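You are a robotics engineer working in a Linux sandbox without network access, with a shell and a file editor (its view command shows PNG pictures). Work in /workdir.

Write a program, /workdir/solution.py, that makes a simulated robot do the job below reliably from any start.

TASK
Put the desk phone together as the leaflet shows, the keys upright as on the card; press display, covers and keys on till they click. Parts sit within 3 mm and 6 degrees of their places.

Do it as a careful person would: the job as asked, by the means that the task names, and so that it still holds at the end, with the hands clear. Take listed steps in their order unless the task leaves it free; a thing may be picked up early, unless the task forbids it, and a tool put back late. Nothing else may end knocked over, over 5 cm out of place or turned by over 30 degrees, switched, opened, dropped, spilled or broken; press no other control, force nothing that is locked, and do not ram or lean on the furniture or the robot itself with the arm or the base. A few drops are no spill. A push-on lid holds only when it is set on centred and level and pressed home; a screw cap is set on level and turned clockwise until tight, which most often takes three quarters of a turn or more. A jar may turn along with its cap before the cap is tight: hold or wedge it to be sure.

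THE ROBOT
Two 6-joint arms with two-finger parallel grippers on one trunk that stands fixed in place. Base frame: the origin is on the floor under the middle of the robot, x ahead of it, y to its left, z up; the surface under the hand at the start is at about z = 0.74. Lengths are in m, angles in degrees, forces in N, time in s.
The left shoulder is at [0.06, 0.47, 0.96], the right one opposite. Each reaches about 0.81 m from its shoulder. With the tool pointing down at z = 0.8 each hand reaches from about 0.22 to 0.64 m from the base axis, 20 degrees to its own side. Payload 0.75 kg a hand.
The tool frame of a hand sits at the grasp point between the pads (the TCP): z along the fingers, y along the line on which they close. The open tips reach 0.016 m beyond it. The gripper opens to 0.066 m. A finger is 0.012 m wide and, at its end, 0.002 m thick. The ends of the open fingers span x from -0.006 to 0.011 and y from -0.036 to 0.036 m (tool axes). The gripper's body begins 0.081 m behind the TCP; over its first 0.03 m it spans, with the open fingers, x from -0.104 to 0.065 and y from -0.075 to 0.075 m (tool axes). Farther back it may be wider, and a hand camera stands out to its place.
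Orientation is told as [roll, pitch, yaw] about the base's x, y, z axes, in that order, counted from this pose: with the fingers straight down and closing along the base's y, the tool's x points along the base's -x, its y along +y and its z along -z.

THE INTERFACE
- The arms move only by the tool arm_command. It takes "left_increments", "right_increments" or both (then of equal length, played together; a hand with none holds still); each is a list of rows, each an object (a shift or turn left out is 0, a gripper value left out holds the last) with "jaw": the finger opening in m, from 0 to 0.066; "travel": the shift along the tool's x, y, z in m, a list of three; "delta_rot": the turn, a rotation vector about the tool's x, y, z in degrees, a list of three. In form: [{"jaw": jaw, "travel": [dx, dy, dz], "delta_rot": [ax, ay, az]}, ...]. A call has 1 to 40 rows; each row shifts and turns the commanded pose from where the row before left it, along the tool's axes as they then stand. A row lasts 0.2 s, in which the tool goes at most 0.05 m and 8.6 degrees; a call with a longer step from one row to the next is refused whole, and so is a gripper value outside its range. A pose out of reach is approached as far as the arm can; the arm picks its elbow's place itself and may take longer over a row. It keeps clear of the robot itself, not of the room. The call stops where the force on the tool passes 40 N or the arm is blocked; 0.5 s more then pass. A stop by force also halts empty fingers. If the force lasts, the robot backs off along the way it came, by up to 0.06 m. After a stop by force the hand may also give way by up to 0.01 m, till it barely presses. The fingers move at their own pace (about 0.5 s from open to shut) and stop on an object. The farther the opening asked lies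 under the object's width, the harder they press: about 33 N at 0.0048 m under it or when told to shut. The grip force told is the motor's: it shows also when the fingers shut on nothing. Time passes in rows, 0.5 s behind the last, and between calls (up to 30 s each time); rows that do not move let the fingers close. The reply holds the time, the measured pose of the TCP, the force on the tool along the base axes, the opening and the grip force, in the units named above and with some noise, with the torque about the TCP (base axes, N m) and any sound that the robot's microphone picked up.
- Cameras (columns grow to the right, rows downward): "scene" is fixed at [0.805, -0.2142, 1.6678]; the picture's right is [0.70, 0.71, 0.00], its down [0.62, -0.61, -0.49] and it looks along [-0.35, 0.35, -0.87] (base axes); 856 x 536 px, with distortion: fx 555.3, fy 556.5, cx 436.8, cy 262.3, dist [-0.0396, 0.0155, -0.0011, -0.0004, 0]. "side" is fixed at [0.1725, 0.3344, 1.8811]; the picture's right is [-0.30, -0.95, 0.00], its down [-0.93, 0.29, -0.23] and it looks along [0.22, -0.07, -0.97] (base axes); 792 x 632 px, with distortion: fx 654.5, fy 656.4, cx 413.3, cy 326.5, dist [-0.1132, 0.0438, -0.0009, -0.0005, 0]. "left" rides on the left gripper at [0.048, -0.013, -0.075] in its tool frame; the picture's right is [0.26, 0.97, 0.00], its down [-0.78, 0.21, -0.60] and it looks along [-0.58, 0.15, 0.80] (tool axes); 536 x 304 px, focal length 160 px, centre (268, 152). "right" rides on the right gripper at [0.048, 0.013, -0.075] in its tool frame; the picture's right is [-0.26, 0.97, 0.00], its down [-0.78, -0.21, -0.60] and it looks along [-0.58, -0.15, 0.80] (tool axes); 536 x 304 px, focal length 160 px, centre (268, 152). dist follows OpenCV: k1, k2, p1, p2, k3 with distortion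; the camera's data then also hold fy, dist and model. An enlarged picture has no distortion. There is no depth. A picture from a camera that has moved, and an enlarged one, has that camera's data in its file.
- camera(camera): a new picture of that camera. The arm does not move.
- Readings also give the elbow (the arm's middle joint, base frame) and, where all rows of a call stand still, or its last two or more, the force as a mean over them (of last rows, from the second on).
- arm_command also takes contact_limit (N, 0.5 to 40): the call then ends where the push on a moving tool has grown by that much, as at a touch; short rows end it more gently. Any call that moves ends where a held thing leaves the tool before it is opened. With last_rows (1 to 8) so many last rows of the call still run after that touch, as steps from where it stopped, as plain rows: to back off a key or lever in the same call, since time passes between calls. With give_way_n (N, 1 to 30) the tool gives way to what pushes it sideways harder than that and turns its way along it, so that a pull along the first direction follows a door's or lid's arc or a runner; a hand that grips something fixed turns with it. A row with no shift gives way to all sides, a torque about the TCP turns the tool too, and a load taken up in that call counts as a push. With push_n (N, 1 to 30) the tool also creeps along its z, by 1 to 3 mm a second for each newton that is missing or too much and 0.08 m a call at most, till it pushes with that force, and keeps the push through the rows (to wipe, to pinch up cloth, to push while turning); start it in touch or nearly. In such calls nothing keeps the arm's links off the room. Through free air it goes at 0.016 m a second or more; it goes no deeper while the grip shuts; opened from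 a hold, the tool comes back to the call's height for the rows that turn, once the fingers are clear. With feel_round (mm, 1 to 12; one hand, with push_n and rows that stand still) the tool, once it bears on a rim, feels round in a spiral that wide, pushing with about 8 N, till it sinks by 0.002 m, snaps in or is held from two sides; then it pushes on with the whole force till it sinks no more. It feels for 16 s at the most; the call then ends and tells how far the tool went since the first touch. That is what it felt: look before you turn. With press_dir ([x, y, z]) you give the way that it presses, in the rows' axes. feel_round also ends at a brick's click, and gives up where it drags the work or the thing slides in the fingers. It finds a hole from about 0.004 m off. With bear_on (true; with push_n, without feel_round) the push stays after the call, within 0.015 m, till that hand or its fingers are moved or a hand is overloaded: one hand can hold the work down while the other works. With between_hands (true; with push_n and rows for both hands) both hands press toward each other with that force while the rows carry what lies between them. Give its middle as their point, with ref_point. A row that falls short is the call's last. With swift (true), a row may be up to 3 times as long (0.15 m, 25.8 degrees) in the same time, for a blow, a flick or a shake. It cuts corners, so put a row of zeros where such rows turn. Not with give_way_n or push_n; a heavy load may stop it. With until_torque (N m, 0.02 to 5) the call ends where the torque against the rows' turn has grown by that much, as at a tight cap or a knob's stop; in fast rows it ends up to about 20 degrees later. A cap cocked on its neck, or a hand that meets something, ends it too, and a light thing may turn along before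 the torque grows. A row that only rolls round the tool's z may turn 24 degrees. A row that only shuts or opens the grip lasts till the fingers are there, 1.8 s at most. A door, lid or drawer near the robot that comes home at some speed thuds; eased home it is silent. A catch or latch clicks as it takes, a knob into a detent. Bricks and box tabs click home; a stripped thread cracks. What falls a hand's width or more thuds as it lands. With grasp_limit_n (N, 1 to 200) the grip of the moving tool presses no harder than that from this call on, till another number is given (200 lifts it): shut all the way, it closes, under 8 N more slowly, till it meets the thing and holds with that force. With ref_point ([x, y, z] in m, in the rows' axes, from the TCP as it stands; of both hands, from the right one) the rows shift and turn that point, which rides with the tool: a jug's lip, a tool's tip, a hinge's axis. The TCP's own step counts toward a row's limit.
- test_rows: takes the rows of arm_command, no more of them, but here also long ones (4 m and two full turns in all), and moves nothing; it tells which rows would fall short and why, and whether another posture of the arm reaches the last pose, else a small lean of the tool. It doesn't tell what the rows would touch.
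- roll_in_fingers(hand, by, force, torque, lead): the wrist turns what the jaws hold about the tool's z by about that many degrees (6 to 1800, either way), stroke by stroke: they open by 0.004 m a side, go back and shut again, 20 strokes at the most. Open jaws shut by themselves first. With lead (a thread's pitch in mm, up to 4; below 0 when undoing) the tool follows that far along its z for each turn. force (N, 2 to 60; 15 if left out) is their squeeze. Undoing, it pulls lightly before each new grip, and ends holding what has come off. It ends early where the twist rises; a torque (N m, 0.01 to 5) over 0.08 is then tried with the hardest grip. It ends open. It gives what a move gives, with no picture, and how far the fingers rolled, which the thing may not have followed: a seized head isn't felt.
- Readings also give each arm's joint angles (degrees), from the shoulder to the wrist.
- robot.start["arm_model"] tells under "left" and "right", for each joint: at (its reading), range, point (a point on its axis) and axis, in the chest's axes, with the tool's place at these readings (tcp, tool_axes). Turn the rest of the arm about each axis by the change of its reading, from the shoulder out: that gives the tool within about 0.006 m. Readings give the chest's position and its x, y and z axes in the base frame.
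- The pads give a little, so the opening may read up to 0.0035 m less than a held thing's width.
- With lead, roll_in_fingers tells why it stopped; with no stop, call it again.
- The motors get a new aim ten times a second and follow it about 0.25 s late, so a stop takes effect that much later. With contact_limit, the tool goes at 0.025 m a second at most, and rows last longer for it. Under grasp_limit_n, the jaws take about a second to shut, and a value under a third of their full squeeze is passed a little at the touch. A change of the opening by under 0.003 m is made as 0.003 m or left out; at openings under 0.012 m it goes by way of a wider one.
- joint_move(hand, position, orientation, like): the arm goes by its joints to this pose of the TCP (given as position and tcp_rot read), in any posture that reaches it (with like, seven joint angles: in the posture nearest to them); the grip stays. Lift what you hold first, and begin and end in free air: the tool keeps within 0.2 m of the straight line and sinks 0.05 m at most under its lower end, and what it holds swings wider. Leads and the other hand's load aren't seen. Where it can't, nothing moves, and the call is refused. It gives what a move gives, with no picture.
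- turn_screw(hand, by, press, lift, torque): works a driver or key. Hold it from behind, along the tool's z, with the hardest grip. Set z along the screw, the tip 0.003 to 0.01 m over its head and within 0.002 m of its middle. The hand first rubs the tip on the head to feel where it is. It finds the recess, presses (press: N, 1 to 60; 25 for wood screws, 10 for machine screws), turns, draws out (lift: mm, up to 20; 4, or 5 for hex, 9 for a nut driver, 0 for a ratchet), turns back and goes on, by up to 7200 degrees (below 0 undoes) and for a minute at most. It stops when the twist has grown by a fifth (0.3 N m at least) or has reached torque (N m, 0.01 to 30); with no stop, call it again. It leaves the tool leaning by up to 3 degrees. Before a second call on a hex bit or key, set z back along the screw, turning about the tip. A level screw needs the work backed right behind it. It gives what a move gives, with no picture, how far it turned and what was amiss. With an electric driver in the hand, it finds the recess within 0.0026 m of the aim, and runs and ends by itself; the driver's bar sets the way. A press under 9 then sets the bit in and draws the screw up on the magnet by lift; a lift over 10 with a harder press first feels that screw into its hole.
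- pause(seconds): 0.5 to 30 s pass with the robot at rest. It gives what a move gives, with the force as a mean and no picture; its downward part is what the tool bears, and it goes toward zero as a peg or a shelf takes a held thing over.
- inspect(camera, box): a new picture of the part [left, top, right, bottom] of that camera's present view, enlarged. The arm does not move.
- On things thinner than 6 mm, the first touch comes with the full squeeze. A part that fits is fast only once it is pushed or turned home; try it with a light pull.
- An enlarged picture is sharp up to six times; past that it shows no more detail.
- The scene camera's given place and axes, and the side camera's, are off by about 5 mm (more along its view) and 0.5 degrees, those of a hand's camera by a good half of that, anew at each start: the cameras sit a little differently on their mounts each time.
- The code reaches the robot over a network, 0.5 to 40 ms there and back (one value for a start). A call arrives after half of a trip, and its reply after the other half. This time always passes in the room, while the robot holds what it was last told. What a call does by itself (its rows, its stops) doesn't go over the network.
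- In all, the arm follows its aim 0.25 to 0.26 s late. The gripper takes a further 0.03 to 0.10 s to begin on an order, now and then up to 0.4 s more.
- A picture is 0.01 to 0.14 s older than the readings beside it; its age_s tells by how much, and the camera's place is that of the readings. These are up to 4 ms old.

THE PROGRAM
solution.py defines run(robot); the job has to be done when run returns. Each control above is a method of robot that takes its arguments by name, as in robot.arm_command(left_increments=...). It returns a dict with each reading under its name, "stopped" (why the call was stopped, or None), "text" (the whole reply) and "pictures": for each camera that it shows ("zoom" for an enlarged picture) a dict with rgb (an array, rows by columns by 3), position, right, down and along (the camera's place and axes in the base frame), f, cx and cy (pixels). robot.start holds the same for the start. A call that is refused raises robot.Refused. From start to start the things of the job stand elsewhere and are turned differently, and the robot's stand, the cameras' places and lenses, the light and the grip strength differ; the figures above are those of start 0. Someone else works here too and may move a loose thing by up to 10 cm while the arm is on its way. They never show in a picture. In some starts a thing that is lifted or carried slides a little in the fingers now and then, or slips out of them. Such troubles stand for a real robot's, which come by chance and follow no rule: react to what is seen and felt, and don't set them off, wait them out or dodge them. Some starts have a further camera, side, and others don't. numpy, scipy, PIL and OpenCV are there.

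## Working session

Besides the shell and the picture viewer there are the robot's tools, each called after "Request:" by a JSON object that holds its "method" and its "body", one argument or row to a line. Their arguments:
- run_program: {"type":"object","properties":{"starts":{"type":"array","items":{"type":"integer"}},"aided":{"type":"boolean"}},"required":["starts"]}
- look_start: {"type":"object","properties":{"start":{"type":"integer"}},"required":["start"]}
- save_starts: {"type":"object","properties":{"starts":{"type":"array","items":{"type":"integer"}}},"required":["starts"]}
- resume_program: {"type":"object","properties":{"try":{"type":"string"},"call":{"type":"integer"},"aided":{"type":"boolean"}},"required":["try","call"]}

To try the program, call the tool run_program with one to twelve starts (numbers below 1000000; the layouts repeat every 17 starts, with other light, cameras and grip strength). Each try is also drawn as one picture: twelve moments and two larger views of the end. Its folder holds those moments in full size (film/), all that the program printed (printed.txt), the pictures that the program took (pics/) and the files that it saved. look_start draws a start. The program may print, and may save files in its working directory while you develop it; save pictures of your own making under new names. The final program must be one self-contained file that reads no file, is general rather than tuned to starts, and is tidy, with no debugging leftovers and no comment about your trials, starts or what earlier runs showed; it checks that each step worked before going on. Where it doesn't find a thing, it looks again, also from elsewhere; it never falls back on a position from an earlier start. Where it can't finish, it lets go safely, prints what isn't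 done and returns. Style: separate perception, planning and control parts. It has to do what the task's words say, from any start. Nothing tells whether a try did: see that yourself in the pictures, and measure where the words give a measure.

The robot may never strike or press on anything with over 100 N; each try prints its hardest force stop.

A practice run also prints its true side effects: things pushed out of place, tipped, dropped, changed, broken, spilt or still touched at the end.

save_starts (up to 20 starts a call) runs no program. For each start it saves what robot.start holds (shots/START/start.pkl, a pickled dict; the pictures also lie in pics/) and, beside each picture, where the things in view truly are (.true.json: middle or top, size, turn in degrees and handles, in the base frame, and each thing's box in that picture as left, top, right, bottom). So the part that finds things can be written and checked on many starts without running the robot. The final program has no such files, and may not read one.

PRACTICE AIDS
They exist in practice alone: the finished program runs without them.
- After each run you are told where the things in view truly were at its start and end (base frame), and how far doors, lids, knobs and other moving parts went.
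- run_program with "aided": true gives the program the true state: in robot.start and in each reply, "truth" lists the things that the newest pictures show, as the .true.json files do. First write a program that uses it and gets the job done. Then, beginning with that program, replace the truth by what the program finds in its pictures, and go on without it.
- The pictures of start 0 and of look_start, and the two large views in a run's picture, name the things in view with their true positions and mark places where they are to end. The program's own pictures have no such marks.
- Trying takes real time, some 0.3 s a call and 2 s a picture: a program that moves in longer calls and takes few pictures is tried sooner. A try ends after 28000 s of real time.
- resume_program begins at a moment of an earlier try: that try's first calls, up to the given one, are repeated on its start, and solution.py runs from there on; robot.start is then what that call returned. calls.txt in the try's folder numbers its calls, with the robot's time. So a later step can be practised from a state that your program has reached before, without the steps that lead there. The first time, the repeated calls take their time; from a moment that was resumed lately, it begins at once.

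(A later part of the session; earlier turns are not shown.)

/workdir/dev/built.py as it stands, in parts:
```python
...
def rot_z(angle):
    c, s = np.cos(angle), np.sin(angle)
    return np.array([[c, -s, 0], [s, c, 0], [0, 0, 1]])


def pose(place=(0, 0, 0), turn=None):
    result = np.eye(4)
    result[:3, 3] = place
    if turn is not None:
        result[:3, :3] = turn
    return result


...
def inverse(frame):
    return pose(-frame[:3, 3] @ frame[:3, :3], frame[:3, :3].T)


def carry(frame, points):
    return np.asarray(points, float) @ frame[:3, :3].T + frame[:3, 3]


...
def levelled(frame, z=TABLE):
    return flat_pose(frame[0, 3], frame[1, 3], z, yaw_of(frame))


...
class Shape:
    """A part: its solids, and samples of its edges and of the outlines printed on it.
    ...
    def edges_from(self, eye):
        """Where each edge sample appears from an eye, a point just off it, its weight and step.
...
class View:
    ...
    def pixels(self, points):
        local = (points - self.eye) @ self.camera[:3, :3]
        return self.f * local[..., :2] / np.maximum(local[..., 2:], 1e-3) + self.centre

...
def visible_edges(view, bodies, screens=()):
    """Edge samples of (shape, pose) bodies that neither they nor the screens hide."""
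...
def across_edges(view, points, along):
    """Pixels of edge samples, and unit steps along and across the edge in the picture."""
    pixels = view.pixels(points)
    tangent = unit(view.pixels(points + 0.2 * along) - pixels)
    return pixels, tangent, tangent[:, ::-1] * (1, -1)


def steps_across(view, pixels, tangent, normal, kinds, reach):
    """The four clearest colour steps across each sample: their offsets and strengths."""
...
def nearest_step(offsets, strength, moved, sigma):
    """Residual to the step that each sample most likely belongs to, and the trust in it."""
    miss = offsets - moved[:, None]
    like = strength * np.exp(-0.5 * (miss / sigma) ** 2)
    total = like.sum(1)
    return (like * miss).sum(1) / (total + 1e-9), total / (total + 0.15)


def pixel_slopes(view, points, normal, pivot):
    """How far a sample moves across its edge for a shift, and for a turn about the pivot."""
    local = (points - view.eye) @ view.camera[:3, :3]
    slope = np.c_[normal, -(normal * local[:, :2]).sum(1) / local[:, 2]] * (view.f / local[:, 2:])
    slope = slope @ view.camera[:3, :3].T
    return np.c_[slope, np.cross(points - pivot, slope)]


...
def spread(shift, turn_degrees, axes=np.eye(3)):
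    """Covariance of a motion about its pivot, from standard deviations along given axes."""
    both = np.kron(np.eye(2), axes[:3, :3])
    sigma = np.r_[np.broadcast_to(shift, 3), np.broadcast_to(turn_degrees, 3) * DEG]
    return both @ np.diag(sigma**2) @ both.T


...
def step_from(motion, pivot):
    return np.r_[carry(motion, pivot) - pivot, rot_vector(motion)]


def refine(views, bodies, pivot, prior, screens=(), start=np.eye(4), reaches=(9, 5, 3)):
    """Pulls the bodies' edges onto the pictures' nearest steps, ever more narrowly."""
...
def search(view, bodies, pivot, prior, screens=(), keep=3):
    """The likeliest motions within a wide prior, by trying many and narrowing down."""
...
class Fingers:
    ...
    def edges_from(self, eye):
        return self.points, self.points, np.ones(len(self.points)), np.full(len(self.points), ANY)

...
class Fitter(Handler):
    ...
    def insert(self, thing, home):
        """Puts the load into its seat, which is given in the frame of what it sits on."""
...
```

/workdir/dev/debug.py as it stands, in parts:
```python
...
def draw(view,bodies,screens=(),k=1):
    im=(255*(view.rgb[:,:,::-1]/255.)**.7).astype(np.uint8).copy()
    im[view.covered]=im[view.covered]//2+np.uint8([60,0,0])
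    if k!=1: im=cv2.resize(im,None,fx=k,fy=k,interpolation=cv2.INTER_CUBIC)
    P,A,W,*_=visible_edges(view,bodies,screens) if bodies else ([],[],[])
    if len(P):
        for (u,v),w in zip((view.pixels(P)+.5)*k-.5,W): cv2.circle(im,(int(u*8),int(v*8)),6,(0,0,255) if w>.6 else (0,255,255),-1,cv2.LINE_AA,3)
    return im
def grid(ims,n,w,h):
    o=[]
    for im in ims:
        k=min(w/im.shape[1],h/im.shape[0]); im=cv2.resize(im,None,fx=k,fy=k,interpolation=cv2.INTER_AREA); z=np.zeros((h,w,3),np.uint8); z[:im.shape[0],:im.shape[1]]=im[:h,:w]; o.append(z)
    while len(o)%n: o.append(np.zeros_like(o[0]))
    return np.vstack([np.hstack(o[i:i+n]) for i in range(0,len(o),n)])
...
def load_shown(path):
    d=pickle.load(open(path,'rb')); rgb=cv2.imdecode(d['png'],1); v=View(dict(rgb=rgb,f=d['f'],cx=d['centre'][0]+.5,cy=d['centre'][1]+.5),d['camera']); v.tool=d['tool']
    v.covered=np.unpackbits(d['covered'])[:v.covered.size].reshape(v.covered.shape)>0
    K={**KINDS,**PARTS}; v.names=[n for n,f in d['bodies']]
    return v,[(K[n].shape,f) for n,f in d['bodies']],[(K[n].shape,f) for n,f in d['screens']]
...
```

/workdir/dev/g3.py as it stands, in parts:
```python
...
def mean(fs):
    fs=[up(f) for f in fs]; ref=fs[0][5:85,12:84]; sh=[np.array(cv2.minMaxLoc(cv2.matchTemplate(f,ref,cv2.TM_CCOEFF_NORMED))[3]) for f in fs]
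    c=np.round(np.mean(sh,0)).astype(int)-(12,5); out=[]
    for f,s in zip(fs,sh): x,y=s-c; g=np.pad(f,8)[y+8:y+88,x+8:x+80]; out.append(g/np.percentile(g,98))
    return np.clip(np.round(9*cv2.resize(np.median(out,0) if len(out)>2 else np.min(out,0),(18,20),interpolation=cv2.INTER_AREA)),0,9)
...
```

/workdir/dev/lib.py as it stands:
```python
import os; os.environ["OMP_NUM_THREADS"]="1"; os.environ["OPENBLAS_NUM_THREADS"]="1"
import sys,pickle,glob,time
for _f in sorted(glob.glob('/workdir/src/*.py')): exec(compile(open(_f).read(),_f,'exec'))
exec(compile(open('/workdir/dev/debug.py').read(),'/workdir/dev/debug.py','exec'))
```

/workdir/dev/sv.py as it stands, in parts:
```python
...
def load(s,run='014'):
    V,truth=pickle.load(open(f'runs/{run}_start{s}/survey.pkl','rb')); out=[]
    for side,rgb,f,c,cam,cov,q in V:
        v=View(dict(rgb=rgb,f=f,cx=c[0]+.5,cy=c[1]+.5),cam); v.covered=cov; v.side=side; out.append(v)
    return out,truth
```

```bash
cd /workdir; grep -E "PLAN|sunk|feel|push|SEAT|TROUBLE|!|FIND|set down|lined|down|grip" runs/019_start24/log.txt | cut -c1-150 | sed -n '/PLAN speaker/,/PLAN plunger/p'; echo; grep -E "PLAN|sunk|feel|push|SEAT|TROUBLE|!|FIND|set down|lined|down|grip|examine|lying" runs/019_start20/log.txt | cut -c1-150 | sed -n '/PLAN handset/,$p'; grep -h -B8 -A6 "40 N\|force" runs/019_start25/log.txt | cut -c1-150 | head -30; grep -h "SEAT handset" runs/019*/log.txt
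```

```text
159 PLAN speaker left home cost 10.9 w38 lean -28 at [411. -89.] yaw -60
166 grip speaker open 56 miss 0.4 [-3.5 -1.1 -2.8] [ 0.3 -0.4 -0.4] gap 36.5
178   lined up 1.18 [-1.1 1.4 6.3|1.0 0.3 0.1]
179     down [-1.9 1.8 5.0|1.1 0.5 0.3]
181   sunk [-2.0 1.8 5.1|0.8 0.2 0.3] height 5.1 TRUE [-75.9 -25.4] yaw -166 tilt 1 z [10. 28.]
181   feel
183   sunk [5.5 -3.3 3.6|1.1 0.5 0.1] height 3.6 TRUE [-76.1 -29.4] yaw -166 tilt 1 z [ 9. 27.]
192   lined up 0.25 [0.0 1.6 8.0|0.5 -0.1 0.4]
193     down [0.8 -0.3 3.9|0.3 -0.4 0.2]
195   sunk [0.3 0.6 3.7|0.0 0.1 0.0] height 3.7 TRUE [-75.  -27.4] yaw -166 tilt 0 z [ 9. 26.]
195   feel
197   sunk [8.8 -2.7 3.7|0.6 -0.3 0.8] height 3.7 TRUE [-76.  -28.4] yaw -165 tilt 1 z [ 9. 27.]
209   lined up 0.18 [0.0 0.4 4.5|0.5 0.0 0.3]
210     down [-0.4 -0.0 2.8|0.6 0.0 0.2]
212   sunk [0.4 2.2 3.1|0.3 0.1 0.7] height 3.1 TRUE [-76.  -26.4] yaw -166 tilt 0 z [ 9. 26.]
212   feel
214   sunk [9.3 -2.2 3.1|0.5 -0.7 1.3] height 3.1 TRUE [-75.5 -28.7] yaw -164 tilt 1 z [ 9. 27.]
225   lined up 0.44 [0.1 1.5 6.8|0.4 -0.1 0.2]
226     down [-0.0 -0.5 3.8|0.3 -0.1 -0.1]
228   sunk [0.3 1.6 3.6|0.5 0.0 -0.2] height 3.6 TRUE [-75.5 -26.7] yaw -166 tilt 1 z [ 9. 26.]
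228   feel
230   sunk [-0.1 2.3 3.8|1.0 -0.6 1.9] height 3.8 TRUE [-76.5 -27.3] yaw -162 tilt 1 z [ 9. 27.]
245   lined up 2.61 [2.2 0.5 8.4|-0.1 -0.3 0.2]
246     down [3.5 -0.5 5.0|-0.3 -0.6 -0.1]
248   sunk [3.8 1.2 4.5|-0.1 -0.7 -0.0] height 4.5 TRUE [-72.  -29.5] yaw -165 tilt 1 z [10. 28.]
248   feel
250   sunk [13.2 -1.9 3.5|0.3 -2.6 3.9] height 3.8 TRUE [-76. -30.] yaw -163 tilt 3 z [ 8. 28.]
252 TROUBLE the speaker does not go in
258 set down left 2.1 [-1.3 4.9 0.1|0.3 0.2 0.7]
261 PLAN speaker left home cost 6.0 w38 lean 10 at [328. 236.] yaw -29
271 grip speaker open 56 miss 1.3 [-1.1  1.  -0.1] [-0.3 -0.3  0.3] gap 36.5
283   lined up 0.97 [-0.4 -0.6 3.6|0.1 0.1 0.1]
284     down [0.3 0.2 2.7|0.3 -0.0 0.1]
286   sunk [0.3 0.4 0.4|-0.2 -0.1 0.1] height 0.4 TRUE [-76.5 -27.7] yaw 134 tilt 0 z [ 6. 23.]
291 SEAT speaker 0.81 [0.0 0.3 -0.4|-1.1 0.1 0.0] TRUE [-76.5 -27.7] yaw 135 tilt 0 z [ 6. 23.]
291 PLAN plunger left home cost 7.6 w9 lean 10 at [354. -46.] yaw -166

823 PLAN handset right [315.   1.] cost 11.9 w36 lean 10 at [ 532. -201.] yaw -123
826 lying handset 0.8 [-0.2 1.0 -2.9|0.3 0.1 -0.5]
828 lying handset 0.81 [-0.3 -1.2 -0.4|0.2 0.1 -0.1]
832 grip handset open 54 miss 0.7 [ 0.6  0.6 -0.9] [-0.1  0.2  0. ] gap 35.4
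837 set down left -0.7 [-0.9 0.8 -2.7|-0.2 0.1 -0.1]
840 PLAN handset left home cost 3.8 w36 lean 0 at [314.   2.] yaw 90
843 lying handset 0.84 [-0.7 3.7 -2.4|0.2 0.1 0.6]
845 lying handset 0.84 [-0.1 0.7 -0.5|0.2 0.1 -0.1]
852 grip handset open 54 miss 1.2 [-1.5  0.1  0.8] [-0.4 -0.6 -0.2] gap 35.4
864   lined up 1.51 [-1.3 -1.6 7.7|-0.4 0.2 0.0]
865     down [-1.7 -2.2 5.8|-0.4 0.3 -0.2]
866     down [-0.3 -0.2 0.7|-0.2 0.0 -0.0]
868   sunk [-0.2 0.6 -0.7|0.9 -0.1 0.0] height -0.7 TRUE [-76.    0.7] yaw -1 tilt 0 z [29. 65.]
873 SEAT handset 0.75 [4.1 -0.5 1.0|0.0 -0.7 -0.6] TRUE [-76.    0.7] yaw -1 tilt 0 z [29. 65.]
873 TROUBLE the handset is not in its seat
873 PLAN handset left home cost 3.1 w36 lean 0 at [467. 269.] yaw 2
875 lying handset 0.76 [-3.5 2.1 -1.8|0.0 0.1 0.3]
877 lying handset 0.78 [-0.4 0.7 -0.9|0.1 0.1 0.0]
883 grip handset open 54 miss 0.5 [ 1.4  0.1 -1.1] [-0.1  0.5  0.1] gap 35.4
895   lined up 0.61 [-0.0 1.2 12.1|-0.0 -0.1 -0.0]
896     down [-2.2 -1.1 6.1|-0.6 0.5 -0.3]
897     down [-0.2 -0.3 1.1|-0.0 -0.1 0.3]
899   sunk [0.1 0.1 -0.1|0.9 -0.2 0.2] height -0.1 TRUE [-76.1  -0.3] yaw -1 tilt 1 z [29. 66.]
904 SEAT handset 0.79 [0.0 0.8 -1.8|0.5 -0.4 -0.4] TRUE [-76.    0.7] yaw -1 tilt 0 z [29. 65.]
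299     group tub 0.83 7 [0.1 -0.0 -0.0|0.0 -0.0 0.0]
299     group board 0.78 178 [-0.0 -0.0 0.0|-0.0 0.0 0.0]
299     play [0.6 0.3 0.0|-0.0 -0.0 0.3]
305   lined up 1.74 [-0.7 -1.7 7.9|-0.1 -0.1 -0.3]
306     down [0.2 -0.5 4.6|0.2 -0.3 -0.0]
307     down [0.0 0.0 1.6|-0.1 0.1 -0.0]
309 held keypad cover 0.84 [-0.0 -0.4 0.6|-0.0 0.6 0.1]
309   sunk [-0.0 0.3 1.6|-0.0 0.6 0.1] height 1.6 TRUE [29.  0.] yaw 0 tilt 1 z [20. 35.]
318   ! stopped in row 3 (left hand): the force on the tool passed its limit at 40 N (the readings are from after the stop); the commanded pose is now
318   pushes 8 [ 0.  -0.5  7.7] False
323 phone 0.84 639 [0.2 -0.3 0.7|-0.3 0.3 0.0]
323     group tub 0.85 249 [-0.2 -0.1 0.0|0.0 0.0 -0.1]
323     group board 0.84 390 [0.0 0.1 0.0|-0.0 0.0 -0.1]
323     play [0.4 0.5 0.0|-0.0 -0.0 0.2]
323 SEAT keypad cover 0.86 [0.5 0.2 1.5|0.4 -0.4 0.2] TRUE [29.  0.] yaw 0 tilt 0 z [20. 33.]
786 SEAT handset 0.75 [-0.2 -0.5 -1.6|1.1 -0.2 -0.1] TRUE [-76.    0.7] yaw 0 tilt 0 z [29. 65.]
896 SEAT handset 0.82 [-0.1 0.1 -0.8|0.1 0.3 -0.1] TRUE [-76.    0.7] yaw 0 tilt 0 z [29. 65.]
873 SEAT handset 0.75 [4.1 -0.5 1.0|0.0 -0.7 -0.6] TRUE [-76.    0.7] yaw -1 tilt 0 z [29. 65.]
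904 SEAT handset 0.79 [0.0 0.8 -1.8|0.5 -0.4 -0.4] TRUE [-76.    0.7] yaw -1 tilt 0 z [29. 65.]
751 SEAT handset 0.82 [-0.6 0.0 -1.0|-0.2 0.9 -0.2] TRUE [-76.    0.3] yaw 0 tilt 0 z [29. 65.]
777 SEAT handset 0.79 [-0.4 -0.8 -1.2|1.0 -0.0 0.1] TRUE [-76.1  -0.3] yaw 0 tilt 0 z [29. 65.]
847 SEAT handset 0.82 [-1.1 -0.2 -0.2|0.0 -0.2 0.3] TRUE [-77.  -1.] yaw 0 tilt 0 z [29. 65.]
901 SEAT handset 0.81 [0.1 0.7 -0.5|-0.3 0.0 0.1] TRUE [-77.   0.] yaw 0 tilt 0 z [29. 65.]
900 SEAT handset 0.78 [0.3 0.2 -1.6|0.5 -0.8 -0.2] TRUE [-76.   -0.3] yaw 0 tilt 0 z [29. 65.]
```

```bash
cd /workdir; cat > dev/s3.py <<'E'
import sys,glob,re
import numpy as np
np.set_printoptions(precision=1,suppress=True,linewidth=200)
def vecs(l): return [np.array([float(x) for x in m.replace('|',' ').split()]) for m in re.findall(r'\[([-0-9. |]*?)\]',l)]
G=[];S={}
for d in sorted(glob.glob('runs/%s_*'%sys.argv[1])):
    prev=''
    for l in open(d+'/log.txt'):
        w=l.split()
        if len(w)<3: continue
        if w[1]=='PLAN': lean=float(re.search(r'lean (\S+)',l).group(1))
        if w[1]=='grip': e=vecs(l)[0]; a=np.radians(lean); G.append((*e,e[2]*np.cos(a)-e[0]*np.sin(a),lean))
        if w[1] in('held','lying','phone','SEAT'):
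            s=float(re.search(r' (\d\.\d+) ',l).group(1)); S.setdefault(w[1]+' '+(w[2] if w[1]!='phone' else ''),[]).append(s)
            v=vecs(l)[0]
            if (w[1]=='held' and (np.abs(v[:3]).max()>2.2 or np.abs(v[3:]).max()>4.5)) or (s<.6) or (w[1]!='held' and np.abs(v[:3]).max()>5): print(d[-2:],l.strip()[:90],'| after',prev)
        if w[1] in('grip','feel','down','lined','held','PLAN','set'): prev=w[1]
G=np.array(G); print(G.mean(0),G.std(0),np.percentile(G[:,3],[1,5,25,50,75,95,99]))
print({k:(min(v),round(np.median(v),2)) for k,v in S.items()})
E
python3 dev/s3.py 019
```

```text
17 193 phone 0.72 347 [-0.5 7.2 0.7|0.2 0.4 0.6] | after held
19 144 phone 0.79 154 [10.3 11.0 -1.2|0.1 -0.2 -0.3] | after held
19 776 held key * 0.67 [0.2 0.5 1.6|5.1 -0.4 0.2] | after held
20 139 held board 0.82 [-0.2 -0.6 0.6|-5.0 1.3 -0.0] | after held
20 144 phone 0.79 365 [-5.9 -0.1 -0.3|-0.1 -0.2 0.6] | after held
20 432 phone 0.76 365 [6.0 -1.0 -1.0|-0.1 0.3 1.2] | after held
20 653 lying key 9 0.17 [-3.5 0.2 -0.1|0.0 0.0 -0.3] | after PLAN
20 765 held key 0 0.66 [0.1 -2.0 0.5|-5.7 0.5 -0.2] | after down
21 194 lying display 0.32 [8.2 -11.6 0.1|0.0 0.0 -0.1] | after PLAN
21 702 lying handset 0.59 [0.2 -0.1 0.1|0.1 -0.0 -0.2] | after PLAN
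22 417 phone 0.65 656 [3.0 -5.6 -0.3|0.1 0.5 0.1] | after held
22 732 lying handset 0.7 [-1.4 0.0 -5.1|-0.1 -0.1 -0.0] | after PLAN
23 200 phone 0.74 352 [7.0 0.2 0.2|0.1 -0.0 -0.6] | after held
23 762 held key 0 0.78 [0.2 0.1 3.0|-1.0 -0.5 0.7] | after grip
23 847 phone 0.79 1558 [8.2 -4.5 0.3|0.2 0.1 2.1] | after held
24 204 phone 0.76 564 [-5.9 -6.4 -0.5|0.1 0.0 -0.1] | after held
24 221 phone 0.77 569 [-6.2 -6.7 -0.4|0.1 0.0 -0.2] | after held
24 275 phone 0.81 342 [-8.0 -10.7 -0.1|0.1 0.1 2.0] | after held
24 385 phone 0.7 826 [5.7 8.6 0.5|-0.0 0.2 -1.0] | after held
24 414 held keypad cover 0.8 [-0.2 -0.2 2.3|1.7 1.7 0.3] | after down
24 446 lying key 1 0.83 [1.6 -8.0 0.4|0.0 0.1 6.8] | after PLAN
24 604 lying key 5 0.19 [-2.6 -8.3 0.7|0.0 0.0 3.5] | after PLAN
24 864 held handset 0.77 [0.1 -6.0 -0.1|1.8 -0.5 -0.0] | after grip
24 871 lying handset 0.85 [-0.1 7.7 -2.2|0.0 -0.1 -0.6] | after PLAN
25 145 phone 0.81 166 [-6.2 5.1 1.4|-0.2 -0.1 -0.6] | after held
25 408 held key 2 0.67 [-1.4 0.1 2.6|0.0 5.1 -0.1] | after grip
25 671 phone 0.76 944 [-5.1 12.2 1.6|-0.3 0.2 -1.7] | after held
[ 0.1  0.  -0.4 -0.4  0.2] [ 1.3  0.9  1.2  1.4 16.9] [-4.3 -2.4 -1.  -0.1  0.4  1.1  2.2]
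{'lying board': (0.8, np.float64(0.82)), 'held board': (0.74, np.float64(0.82)), 'phone ': (0.64, np.float64(0.8)), 'SEAT board': (0.81, np.float64(0.82)), 'lying speaker': (0.71, np.float64(0.76)), 'held speaker': (0.74, np.float64(0.77)), 'SEAT speaker': (0.77, np.float64(0.81)), 'lying plunger': (0.69, np.float64(0.76)), 'held plunger': (0.67, np.float64(0.8)), 'SEAT plunger': (0.79, np.float64(0.82)), 'lying display': (0.32, np.float64(0.86)), 'held display': (0.85, np.float64(0.86)), 'SEAT display': (0.85, np.float64(0.86)), 'lying cradle': (0.83, np.float64(0.85)), 'held cradle': (0.75, np.float64(0.81)), 'SEAT cradle': (0.7, np.float64(0.81)), 'lying keypad': (0.84, np.float64(0.85)), 'held keypad': (0.78, np.float64(0.83)), 'SEAT keypad': (0.85, np.float64(0.86)), 'lying key': (0.17, np.float64(0.78)), 'held key': (0.66, np.float64(0.79)), 'SEAT key': (0.68, np.float64(0.82)), 'lying handset': (0.59, np.float64(0.82)), 'held handset': (0.77, np.float64(0.81)), 'SEAT handset': (0.75, np.float64(0.79)), 'lying tub': (0.78, np.float64(0.8))}
```

```bash
cd /workdir; cat dev/m.py | head -20; cat dev/k3.py | head -60; python3 - <<'E'
import sys; sys.path.insert(0,'dev')
from lib import *
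fs=['runs/019_start24/dbg/0864_held','runs/019_start20/dbg/0873_SEAT','runs/019_start21/dbg/0702_lying','runs/019_start22/dbg/0732_lying','runs/019_start20/dbg/0843_lying','runs/019_start17/dbg/0786_SEAT']
cv2.imwrite('view/t.jpg',grid([cv2.imread(f+'.jpg') for f in fs],2,800,455))
E
grep -E "sunk|feel|!" runs/019_start{19,20,25}/log.txt | grep -E ":1[234][0-9] " | cut -c1-160
```

```text
from lib import *
# usage: m.py run n cols w h patterns...
run,cols,w,h=sys.argv[1],*map(int,sys.argv[2:5]); ims=[]
for p in sys.argv[5:]:
    for f in sorted(glob.glob(f'runs/{run}/dbg/{p}*.jpg')):
        im=cv2.imread(f); cv2.putText(im,os.path.basename(f)[:-4],(4,22),0,.8,(255,255,0),2); ims.append(im)
cv2.imwrite('view/t.jpg',grid(ims,cols,w,h),[1,85]); print(len(ims),ims[0].shape)
from lib import *
# joint refinement of model numbers on saved pictures
P0=dict(stem_top=22.6,stem_x=8,stem_y=5,blk_top=14.1,blk_x=77,blk_y=91,cx=-12,cy=-32,bx=-12,by=-32,px=26,py=23,
 key_z=16,disp_z=3,disp_y=55,cov_z=10,w1x=99.1,w1y=39.1,w1c=55,w2x=80.4,w2y=94,w2cx=-12.1,w2cy=-31.9,cov_x=152,cov_y=180,cr_z=10,key_x=19,key_y=16)
def model(p,names):
    st=lambda c,r:(p['cx']+p['px']*(c-1),p['cy']+p['py']*(1.5-r))
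    out=[]
    for n in names:
        T=pose(np.subtract(PARTS[n].seat,KINDS['board'].seat)); sh=PARTS[n].shape
        if n=='board': sh=Shape([BOARD.solids[0],box((p['blk_x'],p['blk_y']),(1.6,p['blk_top']),(p['bx'],p['by']),soft=.3,foot=0),*[box((p['stem_x'],p['stem_y']),(p['blk_top'],p['stem_top']),st(c,r),soft=1,foot=0) for c in range(3) for r in range(4)],*BOARD.solids[14:]],spacing=3)
        if n=='keypad cover':
            sh=Shape([box((p['cov_x'],p['cov_y']),(5,13),soft=.8,foot=.5,step=LIT,hollows=(box((p['w1x'],p['w1y']),(0,14),(0,p['w1c']),soft=.8,step=LIT),box((p['w2x'],p['w2y']),(0,14),(p['w2cx'],p['w2cy']),soft=.8,step=LIT)))],spacing=3); T[2,3]=p['cov_z']
        if n=='cradle cover': T[2,3]=p['cr_z']
        if n=='display': T[1,3]=p['disp_y']; T[2,3]=p['disp_z']
        if n.startswith('key '): r,c=divmod(KEY_LAYOUT.index(n[-1]),3); T[:3,3]=(*st(c,r),p['key_z'])
        out.append((sh,T))
    return out
order=['board','speaker','plunger','display','cradle cover','keypad cover']+['key '+k for k in KEY_LAYOUT]+['handset']
data=[]
for run in sys.argv[1:]:
    done=[]; log=open(f'runs/{run}/log.txt').read().split('\n'); cps=[(int(l.split()[0]),l.split('checkpoint ')[1].split(' t=')[0]) for l in log if 'checkpoint' in l]
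    for f in sorted(glob.glob(f'runs/{run}/dbg/*_phone.pkl')):
        n=int(os.path.basename(f)[:4]); v,B,S=load_shown(f)
        if 'board' not in v.names or (run.endswith('14') and n>530): continue
        names=['tub']+[m for c,m in cps if c<n and m!='survey' and not(run=='018_start14' and m=='key 2')]; cur=[m for c,m in cps if c>=n][0]
        if S: names.append(cur)
        data.append([v,[m for m in names if m!='speaker'],B[v.names.index('board')][1]])
p=dict(P0); keys=list(p); print(len(data))
for it in range(3):
    pw=np.array([1e6 if k in('px','py','cov_z','cr_z','cx','cy') else 1 for k in keys]); H=np.diag(pw*1.); g=pw*np.array([P0[k]-p[k] for k in keys]); sup=[]
    allm=['tub']+order; M=dict(zip(allm,model(p,allm))); MD=[dict(zip(allm,model({**p,k:p[k]+1e-3},allm))) for k in keys]
    for d in data:
        v,names,T=d; bodies=[(M[n][0],T@M[n][1]) for n in names]; piv=carry(T,(0,0,20))
        fit=refine([v],bodies,piv,spread(2,.4),reaches=(6,4)); d[2]=T=fit.motion@T; bodies=[(M[n][0],T@M[n][1]) for n in names]; sup.append(fit.support)
        pts,al,w,kinds,ids=visible_edges(v,bodies); px,tg,nr=across_edges(v,pts,al); o,s=steps_across(v,px,tg,nr,kinds,4); miss,tr=nearest_step(o,s,np.zeros(len(px)),1.5)
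        J=np.zeros((len(px),len(keys)))
        for j,md in enumerate(MD):
            q=pts.copy()
            for b,n in enumerate(names):
                sh,L=md[n]; m=ids[:,0]==b
                if m.any() and (sh is not M[n][0] or (L!=M[n][1]).any()) and len(sh.points)==len(M[n][0].points): q[m]=carry(T@L,sh.edges_from(carry(inverse(T@L),v.eye))[0][ids[m,1]])
            J[:,j]=((v.pixels(q)-px)*nr).sum(1)/1e-3
        A=pixel_slopes(v,pts,nr,piv); W=w*tr/20; AA=(A.T*W)@A+np.linalg.inv(spread(2,.3)); AJ=(A.T*W)@J
        H+=(J.T*W)@J-AJ.T@np.linalg.solve(AA,AJ); g+=(J.T*W)@miss-AJ.T@np.linalg.solve(AA,(A.T*W)@miss)
    dx=np.linalg.solve(H,g); p={k:p[k]+x for k,x in zip(keys,dx)}; print(it,'support %.3f'%np.mean(sup),flush=True)
print(' '.join('%s=%.2f(%+.1f)'%(k,p[k],p[k]-P0[k]) for k in keys))
runs/019_start19/log.txt:135   sunk [1.2 1.6 14.4|0.2 0.2 0.1] height 14.4 TRUE [33.1  5.4] yaw 0 tilt 0 z [24. 47.]
runs/019_start19/log.txt:135   feel
runs/019_start19/log.txt:137   sunk [0.3 4.3 10.6|0.1 -3.1 -1.4] height 11.9 TRUE [30.  1.] yaw 0 tilt 3 z [16. 47.]
runs/019_start20/log.txt:137   sunk [-0.8 1.6 7.3|5.1 -0.1 0.7] height 12.4 TRUE [29.1  4.5] yaw 0 tilt 5 z [ 9. 47.]
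runs/019_start20/log.txt:137   feel
runs/019_start20/log.txt:138   ! stopped in row 2 (left hand): it sank and bears again, or is held from two sides; the commanded pose is now the measured one
runs/019_start20/log.txt:139   sunk [-1.0 -5.8 -0.1|0.2 -0.1 0.5] height -0.1 TRUE [29.  -0.5] yaw 0 tilt 0 z [ 9. 32.]
runs/019_start25/log.txt:136   sunk [0.1 1.5 14.5|0.0 -0.1 0.0] height 14.5 TRUE [32.9  5.6] yaw 1 tilt 0 z [24. 47.]
runs/019_start25/log.txt:136   feel
runs/019_start25/log.txt:138   sunk [2.6 -7.1 13.6|-0.1 -0.8 -0.7] height 13.6 TRUE [36.  -0.4] yaw 0 tilt 1 z [22. 47.]
```

View /workdir/view/t.jpg

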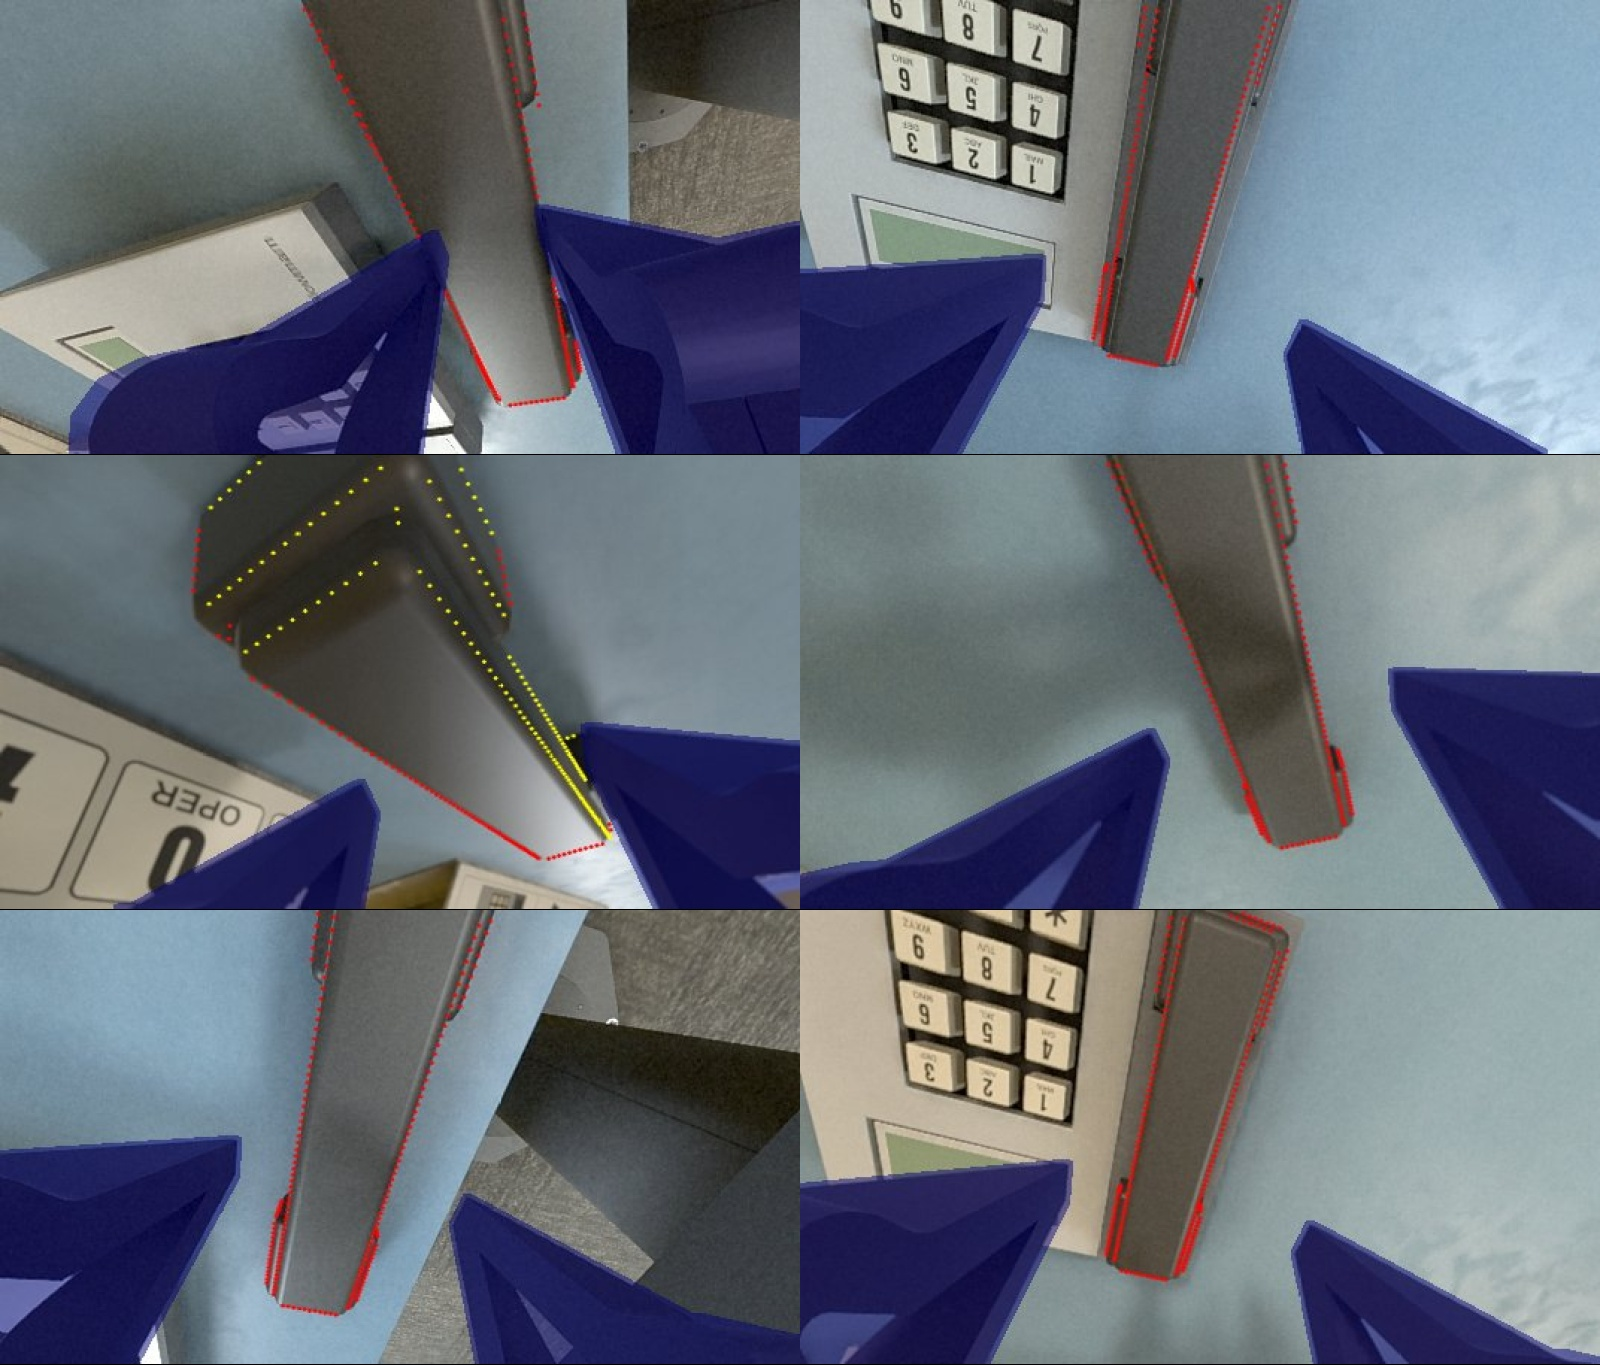

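```bash
cd /workdir; cat > dev/k4.py <<'E'
from lib import *
P0=dict(bw=36,bl=157,bt=35,bb=19,bs=3.5,by=0,w=46,l1=47,c1=58.5,l2=36,c2=-64,t=25.5,s=4)
def model(p): return Shape([box((p['w'],p['l1']),(0,p['t']),(0,p['c1']),soft=p['s'],foot=.5),box((p['w'],p['l2']),(0,p['t']),(0,p['c2']),soft=p['s'],foot=.5),box((p['bw'],p['bl']),(p['bb'],p['bt']),(0,p['by']),soft=p['bs'],foot=.5)])
data=[]
for f in sorted(glob.glob('runs/01[89]*/dbg/*_lying.pkl')+glob.glob('runs/01[89]*/dbg/*_examine.pkl')):
    d=pickle.load(open(f,'rb'))
    if d['bodies'][0][0]!='handset' or abs(d['bodies'][0][1][2,3]-740)>8: continue
    v,B,S=load_shown(f); data.append([v,levelled(B[0][1]),f])
p=dict(P0); keys=list(p); print(len(data)); PR=spread((3,3,.6),(.2,.2,2))
for it in range(5):
    pw=np.array([1e6 if k in('by',) else 1 for k in keys]); H=np.diag(pw*1.); g=pw*np.array([P0[k]-p[k] for k in keys])*.3; sup=[]; zs=[]
    M=model(p); MD=[model({**p,k:p[k]+1e-3}) for k in keys]
    for d in data:
        v,T,f=d; T=levelled(T); piv=carry(T,(0,0,20))
        fit=refine([v],[(M,T)],piv,PR,reaches=(9,6,4)); d[1]=T=fit.motion@T; sup.append(fit.support); so=step_from(fit.motion,piv)*(0,0,1,1,1,0); zs.append(so[2])
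        pts,al,w,kinds,ids=visible_edges(v,[(M,T)]); px,tg,nr=across_edges(v,pts,al); o,s=steps_across(v,px,tg,nr,kinds,5); miss,tr=nearest_step(o,s,np.zeros(len(px)),2 if it<3 else 1.3)
        J=np.zeros((len(px),len(keys)))
        for j,sh in enumerate(MD):
            if len(sh.points)==len(M.points): J[:,j]=((v.pixels(carry(T,sh.edges_from(carry(inverse(T),v.eye))[0][ids[:,1]]))-px)*nr).sum(1)/1e-3
        A=pixel_slopes(v,pts,nr,piv); W=w*tr/20; K=np.linalg.inv(PR); AA=(A.T*W)@A+K; AJ=(A.T*W)@J
        H+=(J.T*W)@J-AJ.T@np.linalg.solve(AA,AJ); g+=(J.T*W)@miss-AJ.T@np.linalg.solve(AA,(A.T*W)@miss-K@so)
    dx=np.linalg.solve(H,g); p={k:p[k]+x for k,x in zip(keys,dx)}; print(it,'support %.3f z %.2f %.2f'%(np.mean(sup),np.mean(zs),np.std(zs)),flush=True)
print(' '.join('%s=%.2f(%+.1f)'%(k,p[k],p[k]-P0[k]) for k in keys))
cv2.imwrite('view/t.jpg',grid([draw(v,[(model(p),T)]) for v,T,f in data if 'exam' in f][:6],2,800,455))
E
python3 dev/k4.py
```

```text
46
0 support 0.748 z -1.06 0.54
1 support 0.778 z -0.36 0.52
2 support 0.787 z -0.20 0.53
3 support 0.788 z -0.13 0.55
4 support 0.794 z -0.19 0.66
bw=34.94(-1.1) bl=155.14(-1.9) bt=33.09(-1.9) bb=18.68(-0.3) bs=1.51(-2.0) by=0.00(+0.0) w=44.80(-1.2) l1=46.26(-0.7) c1=57.70(-0.8) l2=34.23(-1.8) c2=-64.47(-0.5) t=24.39(-1.1) s=2.23(-1.8)
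```

View /workdir/view/t.jpg

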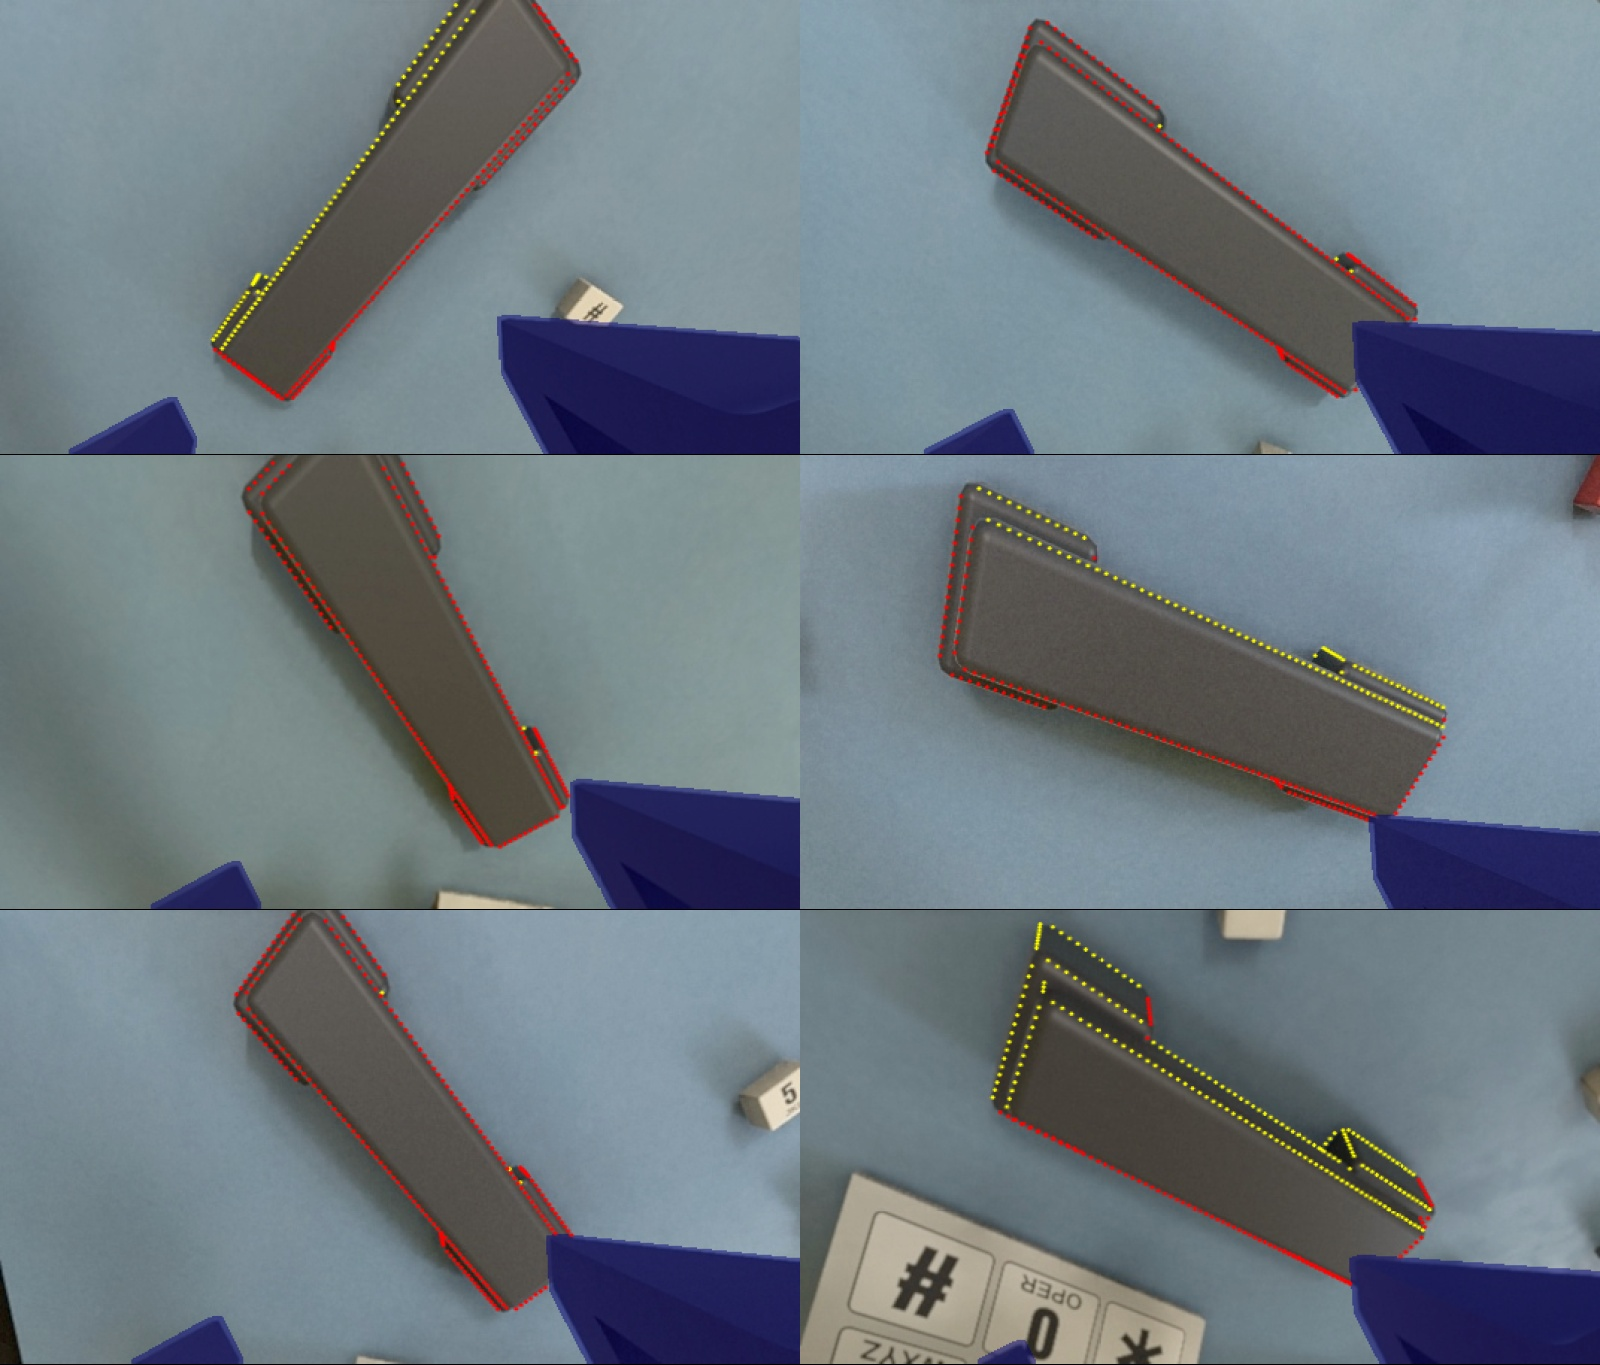

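```bash
cd /workdir; sed -i "s/1e6 if k in('by',) else 1/1e6 if k in('by','bw','w') else 1/; s/range(5)/range(7)/" dev/k4.py; python3 dev/k4.py | tail -2; grep -h -E "examine (handset|cradle|keypad|tub|board)" runs/01[89]*/log.txt | sed 's/[()]//g' | awk '{$1="";$2=""; print}' | cut -c1-60 | sort | awk '{printf "%s | ", $0; if(NR%3==0) print ""}' | sed 's/\[ *[0-9]*\. [^|]*|/|/g'
```

```text
6 support 0.791 z -0.22 0.69
bw=36.00(-0.0) bl=157.98(+1.0) bt=31.95(-3.0) bb=17.58(-1.4) bs=3.36(-0.1) by=0.00(+0.0) w=46.00(-0.0) l1=47.27(+0.3) c1=58.49(-0.0) l2=34.98(-1.0) c2=-65.05(-1.1) t=22.58(-2.9) s=3.39(-0.6)
  board [0.4, 0.82] |   board [0.44, 0.83] |   board [0.45, 0.84] | 
  board [0.49, 0.8] |   board [0.5, 0.84] |   board [0.81, 0.49] | 
  board [0.84, 0.42] |   board [0.84, 0.45] |   board [0.84, 0.46] | 
  board [0.85, 0.46] |   cradle cover [0.59, 0.85] |   cradle cover [0.59, 0.85] | 
  cradle cover [0.59, 0.85] |   cradle cover [0.6, 0.85] |   cradle cover [0.62, 0.85] | 
  cradle cover [0.64, 0.85] |   cradle cover [0.84, 0.58] |   cradle cover [0.84, 0.63] | 
  cradle cover [0.85, 0.58] |   cradle cover [0.85, 0.67] |   handset [0.75, 0.73] | 
  handset [0.77, 0.76] |   handset [0.78, 0.74] |   handset [0.79, 0.75] | 
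  handset [0.8, 0.74] |   handset [0.8, 0.76] |   handset [0.8, 0.78] | 
  handset [0.81, 0.76] |   handset [0.82, 0.76] |   handset [0.82, 0.8] | 
  handset [0.83, 0.78] |   keypad cover [0.75, 0.47] |   keypad cover [0.81, 0.46] | 
  keypad cover [0.83, 0.45] |   keypad cover [0.84, 0.45] |   keypad cover [0.85, 0.51] | 
  keypad cover [0.86, 0.46] |   keypad cover [0.86, 0.47] |   keypad cover [0.86, 0.48] | 
  keypad cover [0.86, 0.49] |   keypad cover [0.86, 0.5] |   tub [0.18, 0.2, 0.21, 0.18] | 
  tub [0.21, 0.19, 0.22, 0.18] |   tub [0.21, 0.21, 0.25, 0.18] |   tub [0.23, 0.24, 0.25, 0.23] | 
  tub [0.24, 0.2, 0.29, 0.21] |   tub [0.44, 0.3, 0.82, 0.33] |   tub [0.46, 0.26, 0.83, 0.36] | 
  tub [0.46, 0.27, 0.81, 0.36] |   tub [0.46, 0.3, 0.82, 0.39] |   tub [0.47, 0.32, 0.82, 0.26] | 
  tub [0.48, 0.32, 0.82, 0.37] |   tub [0.49, 0.34, 0.82, 0.38] |   tub [0.5, 0.29, 0.84, 0.38] | 
  tub [0.5, 0.32, 0.83, 0.38] |   tub [0.81, 0.34, 0.44, 0.3] |   tub [0.83, 0.33, 0.45, 0.29] | 
```

```bash
cd /workdir; cat > dev/k5.py <<'E'
from lib import *
def H(wb,foot=.5): return Shape([box((46,47),(0,22.6),(0,58.5),soft=3.4,foot=foot),box((46,35),(0,22.6),(0,-64.5),soft=3.4,foot=foot),box((36,158),(17.6,32),soft=3.4,foot=.5,weight=wb)])
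for name,M in (('new',H(1)),('w.3',H(.3)),('w.3 f1',H(.3,1))):
  for what in('examine','lying'):
    out=[]
    for f in sorted(glob.glob(f'runs/01[89]*/dbg/*_{what}.pkl')):
        d=pickle.load(open(f,'rb'))
        if d['bodies'][0][0]!='handset' or abs(d['bodies'][0][1][2,3]-740)>8: continue
        v,B,S=load_shown(f); T=levelled(B[0][1]); s=[refine([v],[(M,T@pose(turn=rot_z(a)))],carry(T,M.middle),spread((3,3,1.3),(.4,.4,2))).support for a in(0,np.pi)]
        out.append((s[0],s[0]-s[1]))
    out=np.array(out); print(name,what,'%.2f'%out[:,0].mean(),np.sort((100*out[:,1]).round().astype(int)))
E
python3 dev/k5.py
```

```text
new examine 0.80 [0 2 2 2 3 4 4 5 6 6 6]
new lying 0.81 [-1  2  2  3  3  3  3  3  4  4  4  4  4  4  4  4  4  4  4  4  5  5  5  5  5  5  5  5  5  6  6  6  7  8  9]
w.3 examine 0.80 [ 0  2  3  4  5  6  6  7 10 11 12]
w.3 lying 0.82 [ 3  4  5  6  7  7  7  7  7  8  8  8  8  8  8  9  9  9  9  9  9  9 10 10 10 10 10 11 11 12 12 13 14 15 15]
w.3 f1 examine 0.80 [ 0  3  3  4  5  6  7  7 10 11 13]
w.3 f1 lying 0.82 [ 3  4  5  6  7  7  7  7  7  8  8  8  8  8  9  9  9  9  9  9  9 10 10 10 10 10 11 11 11 12 12 13 14 15 15]
```

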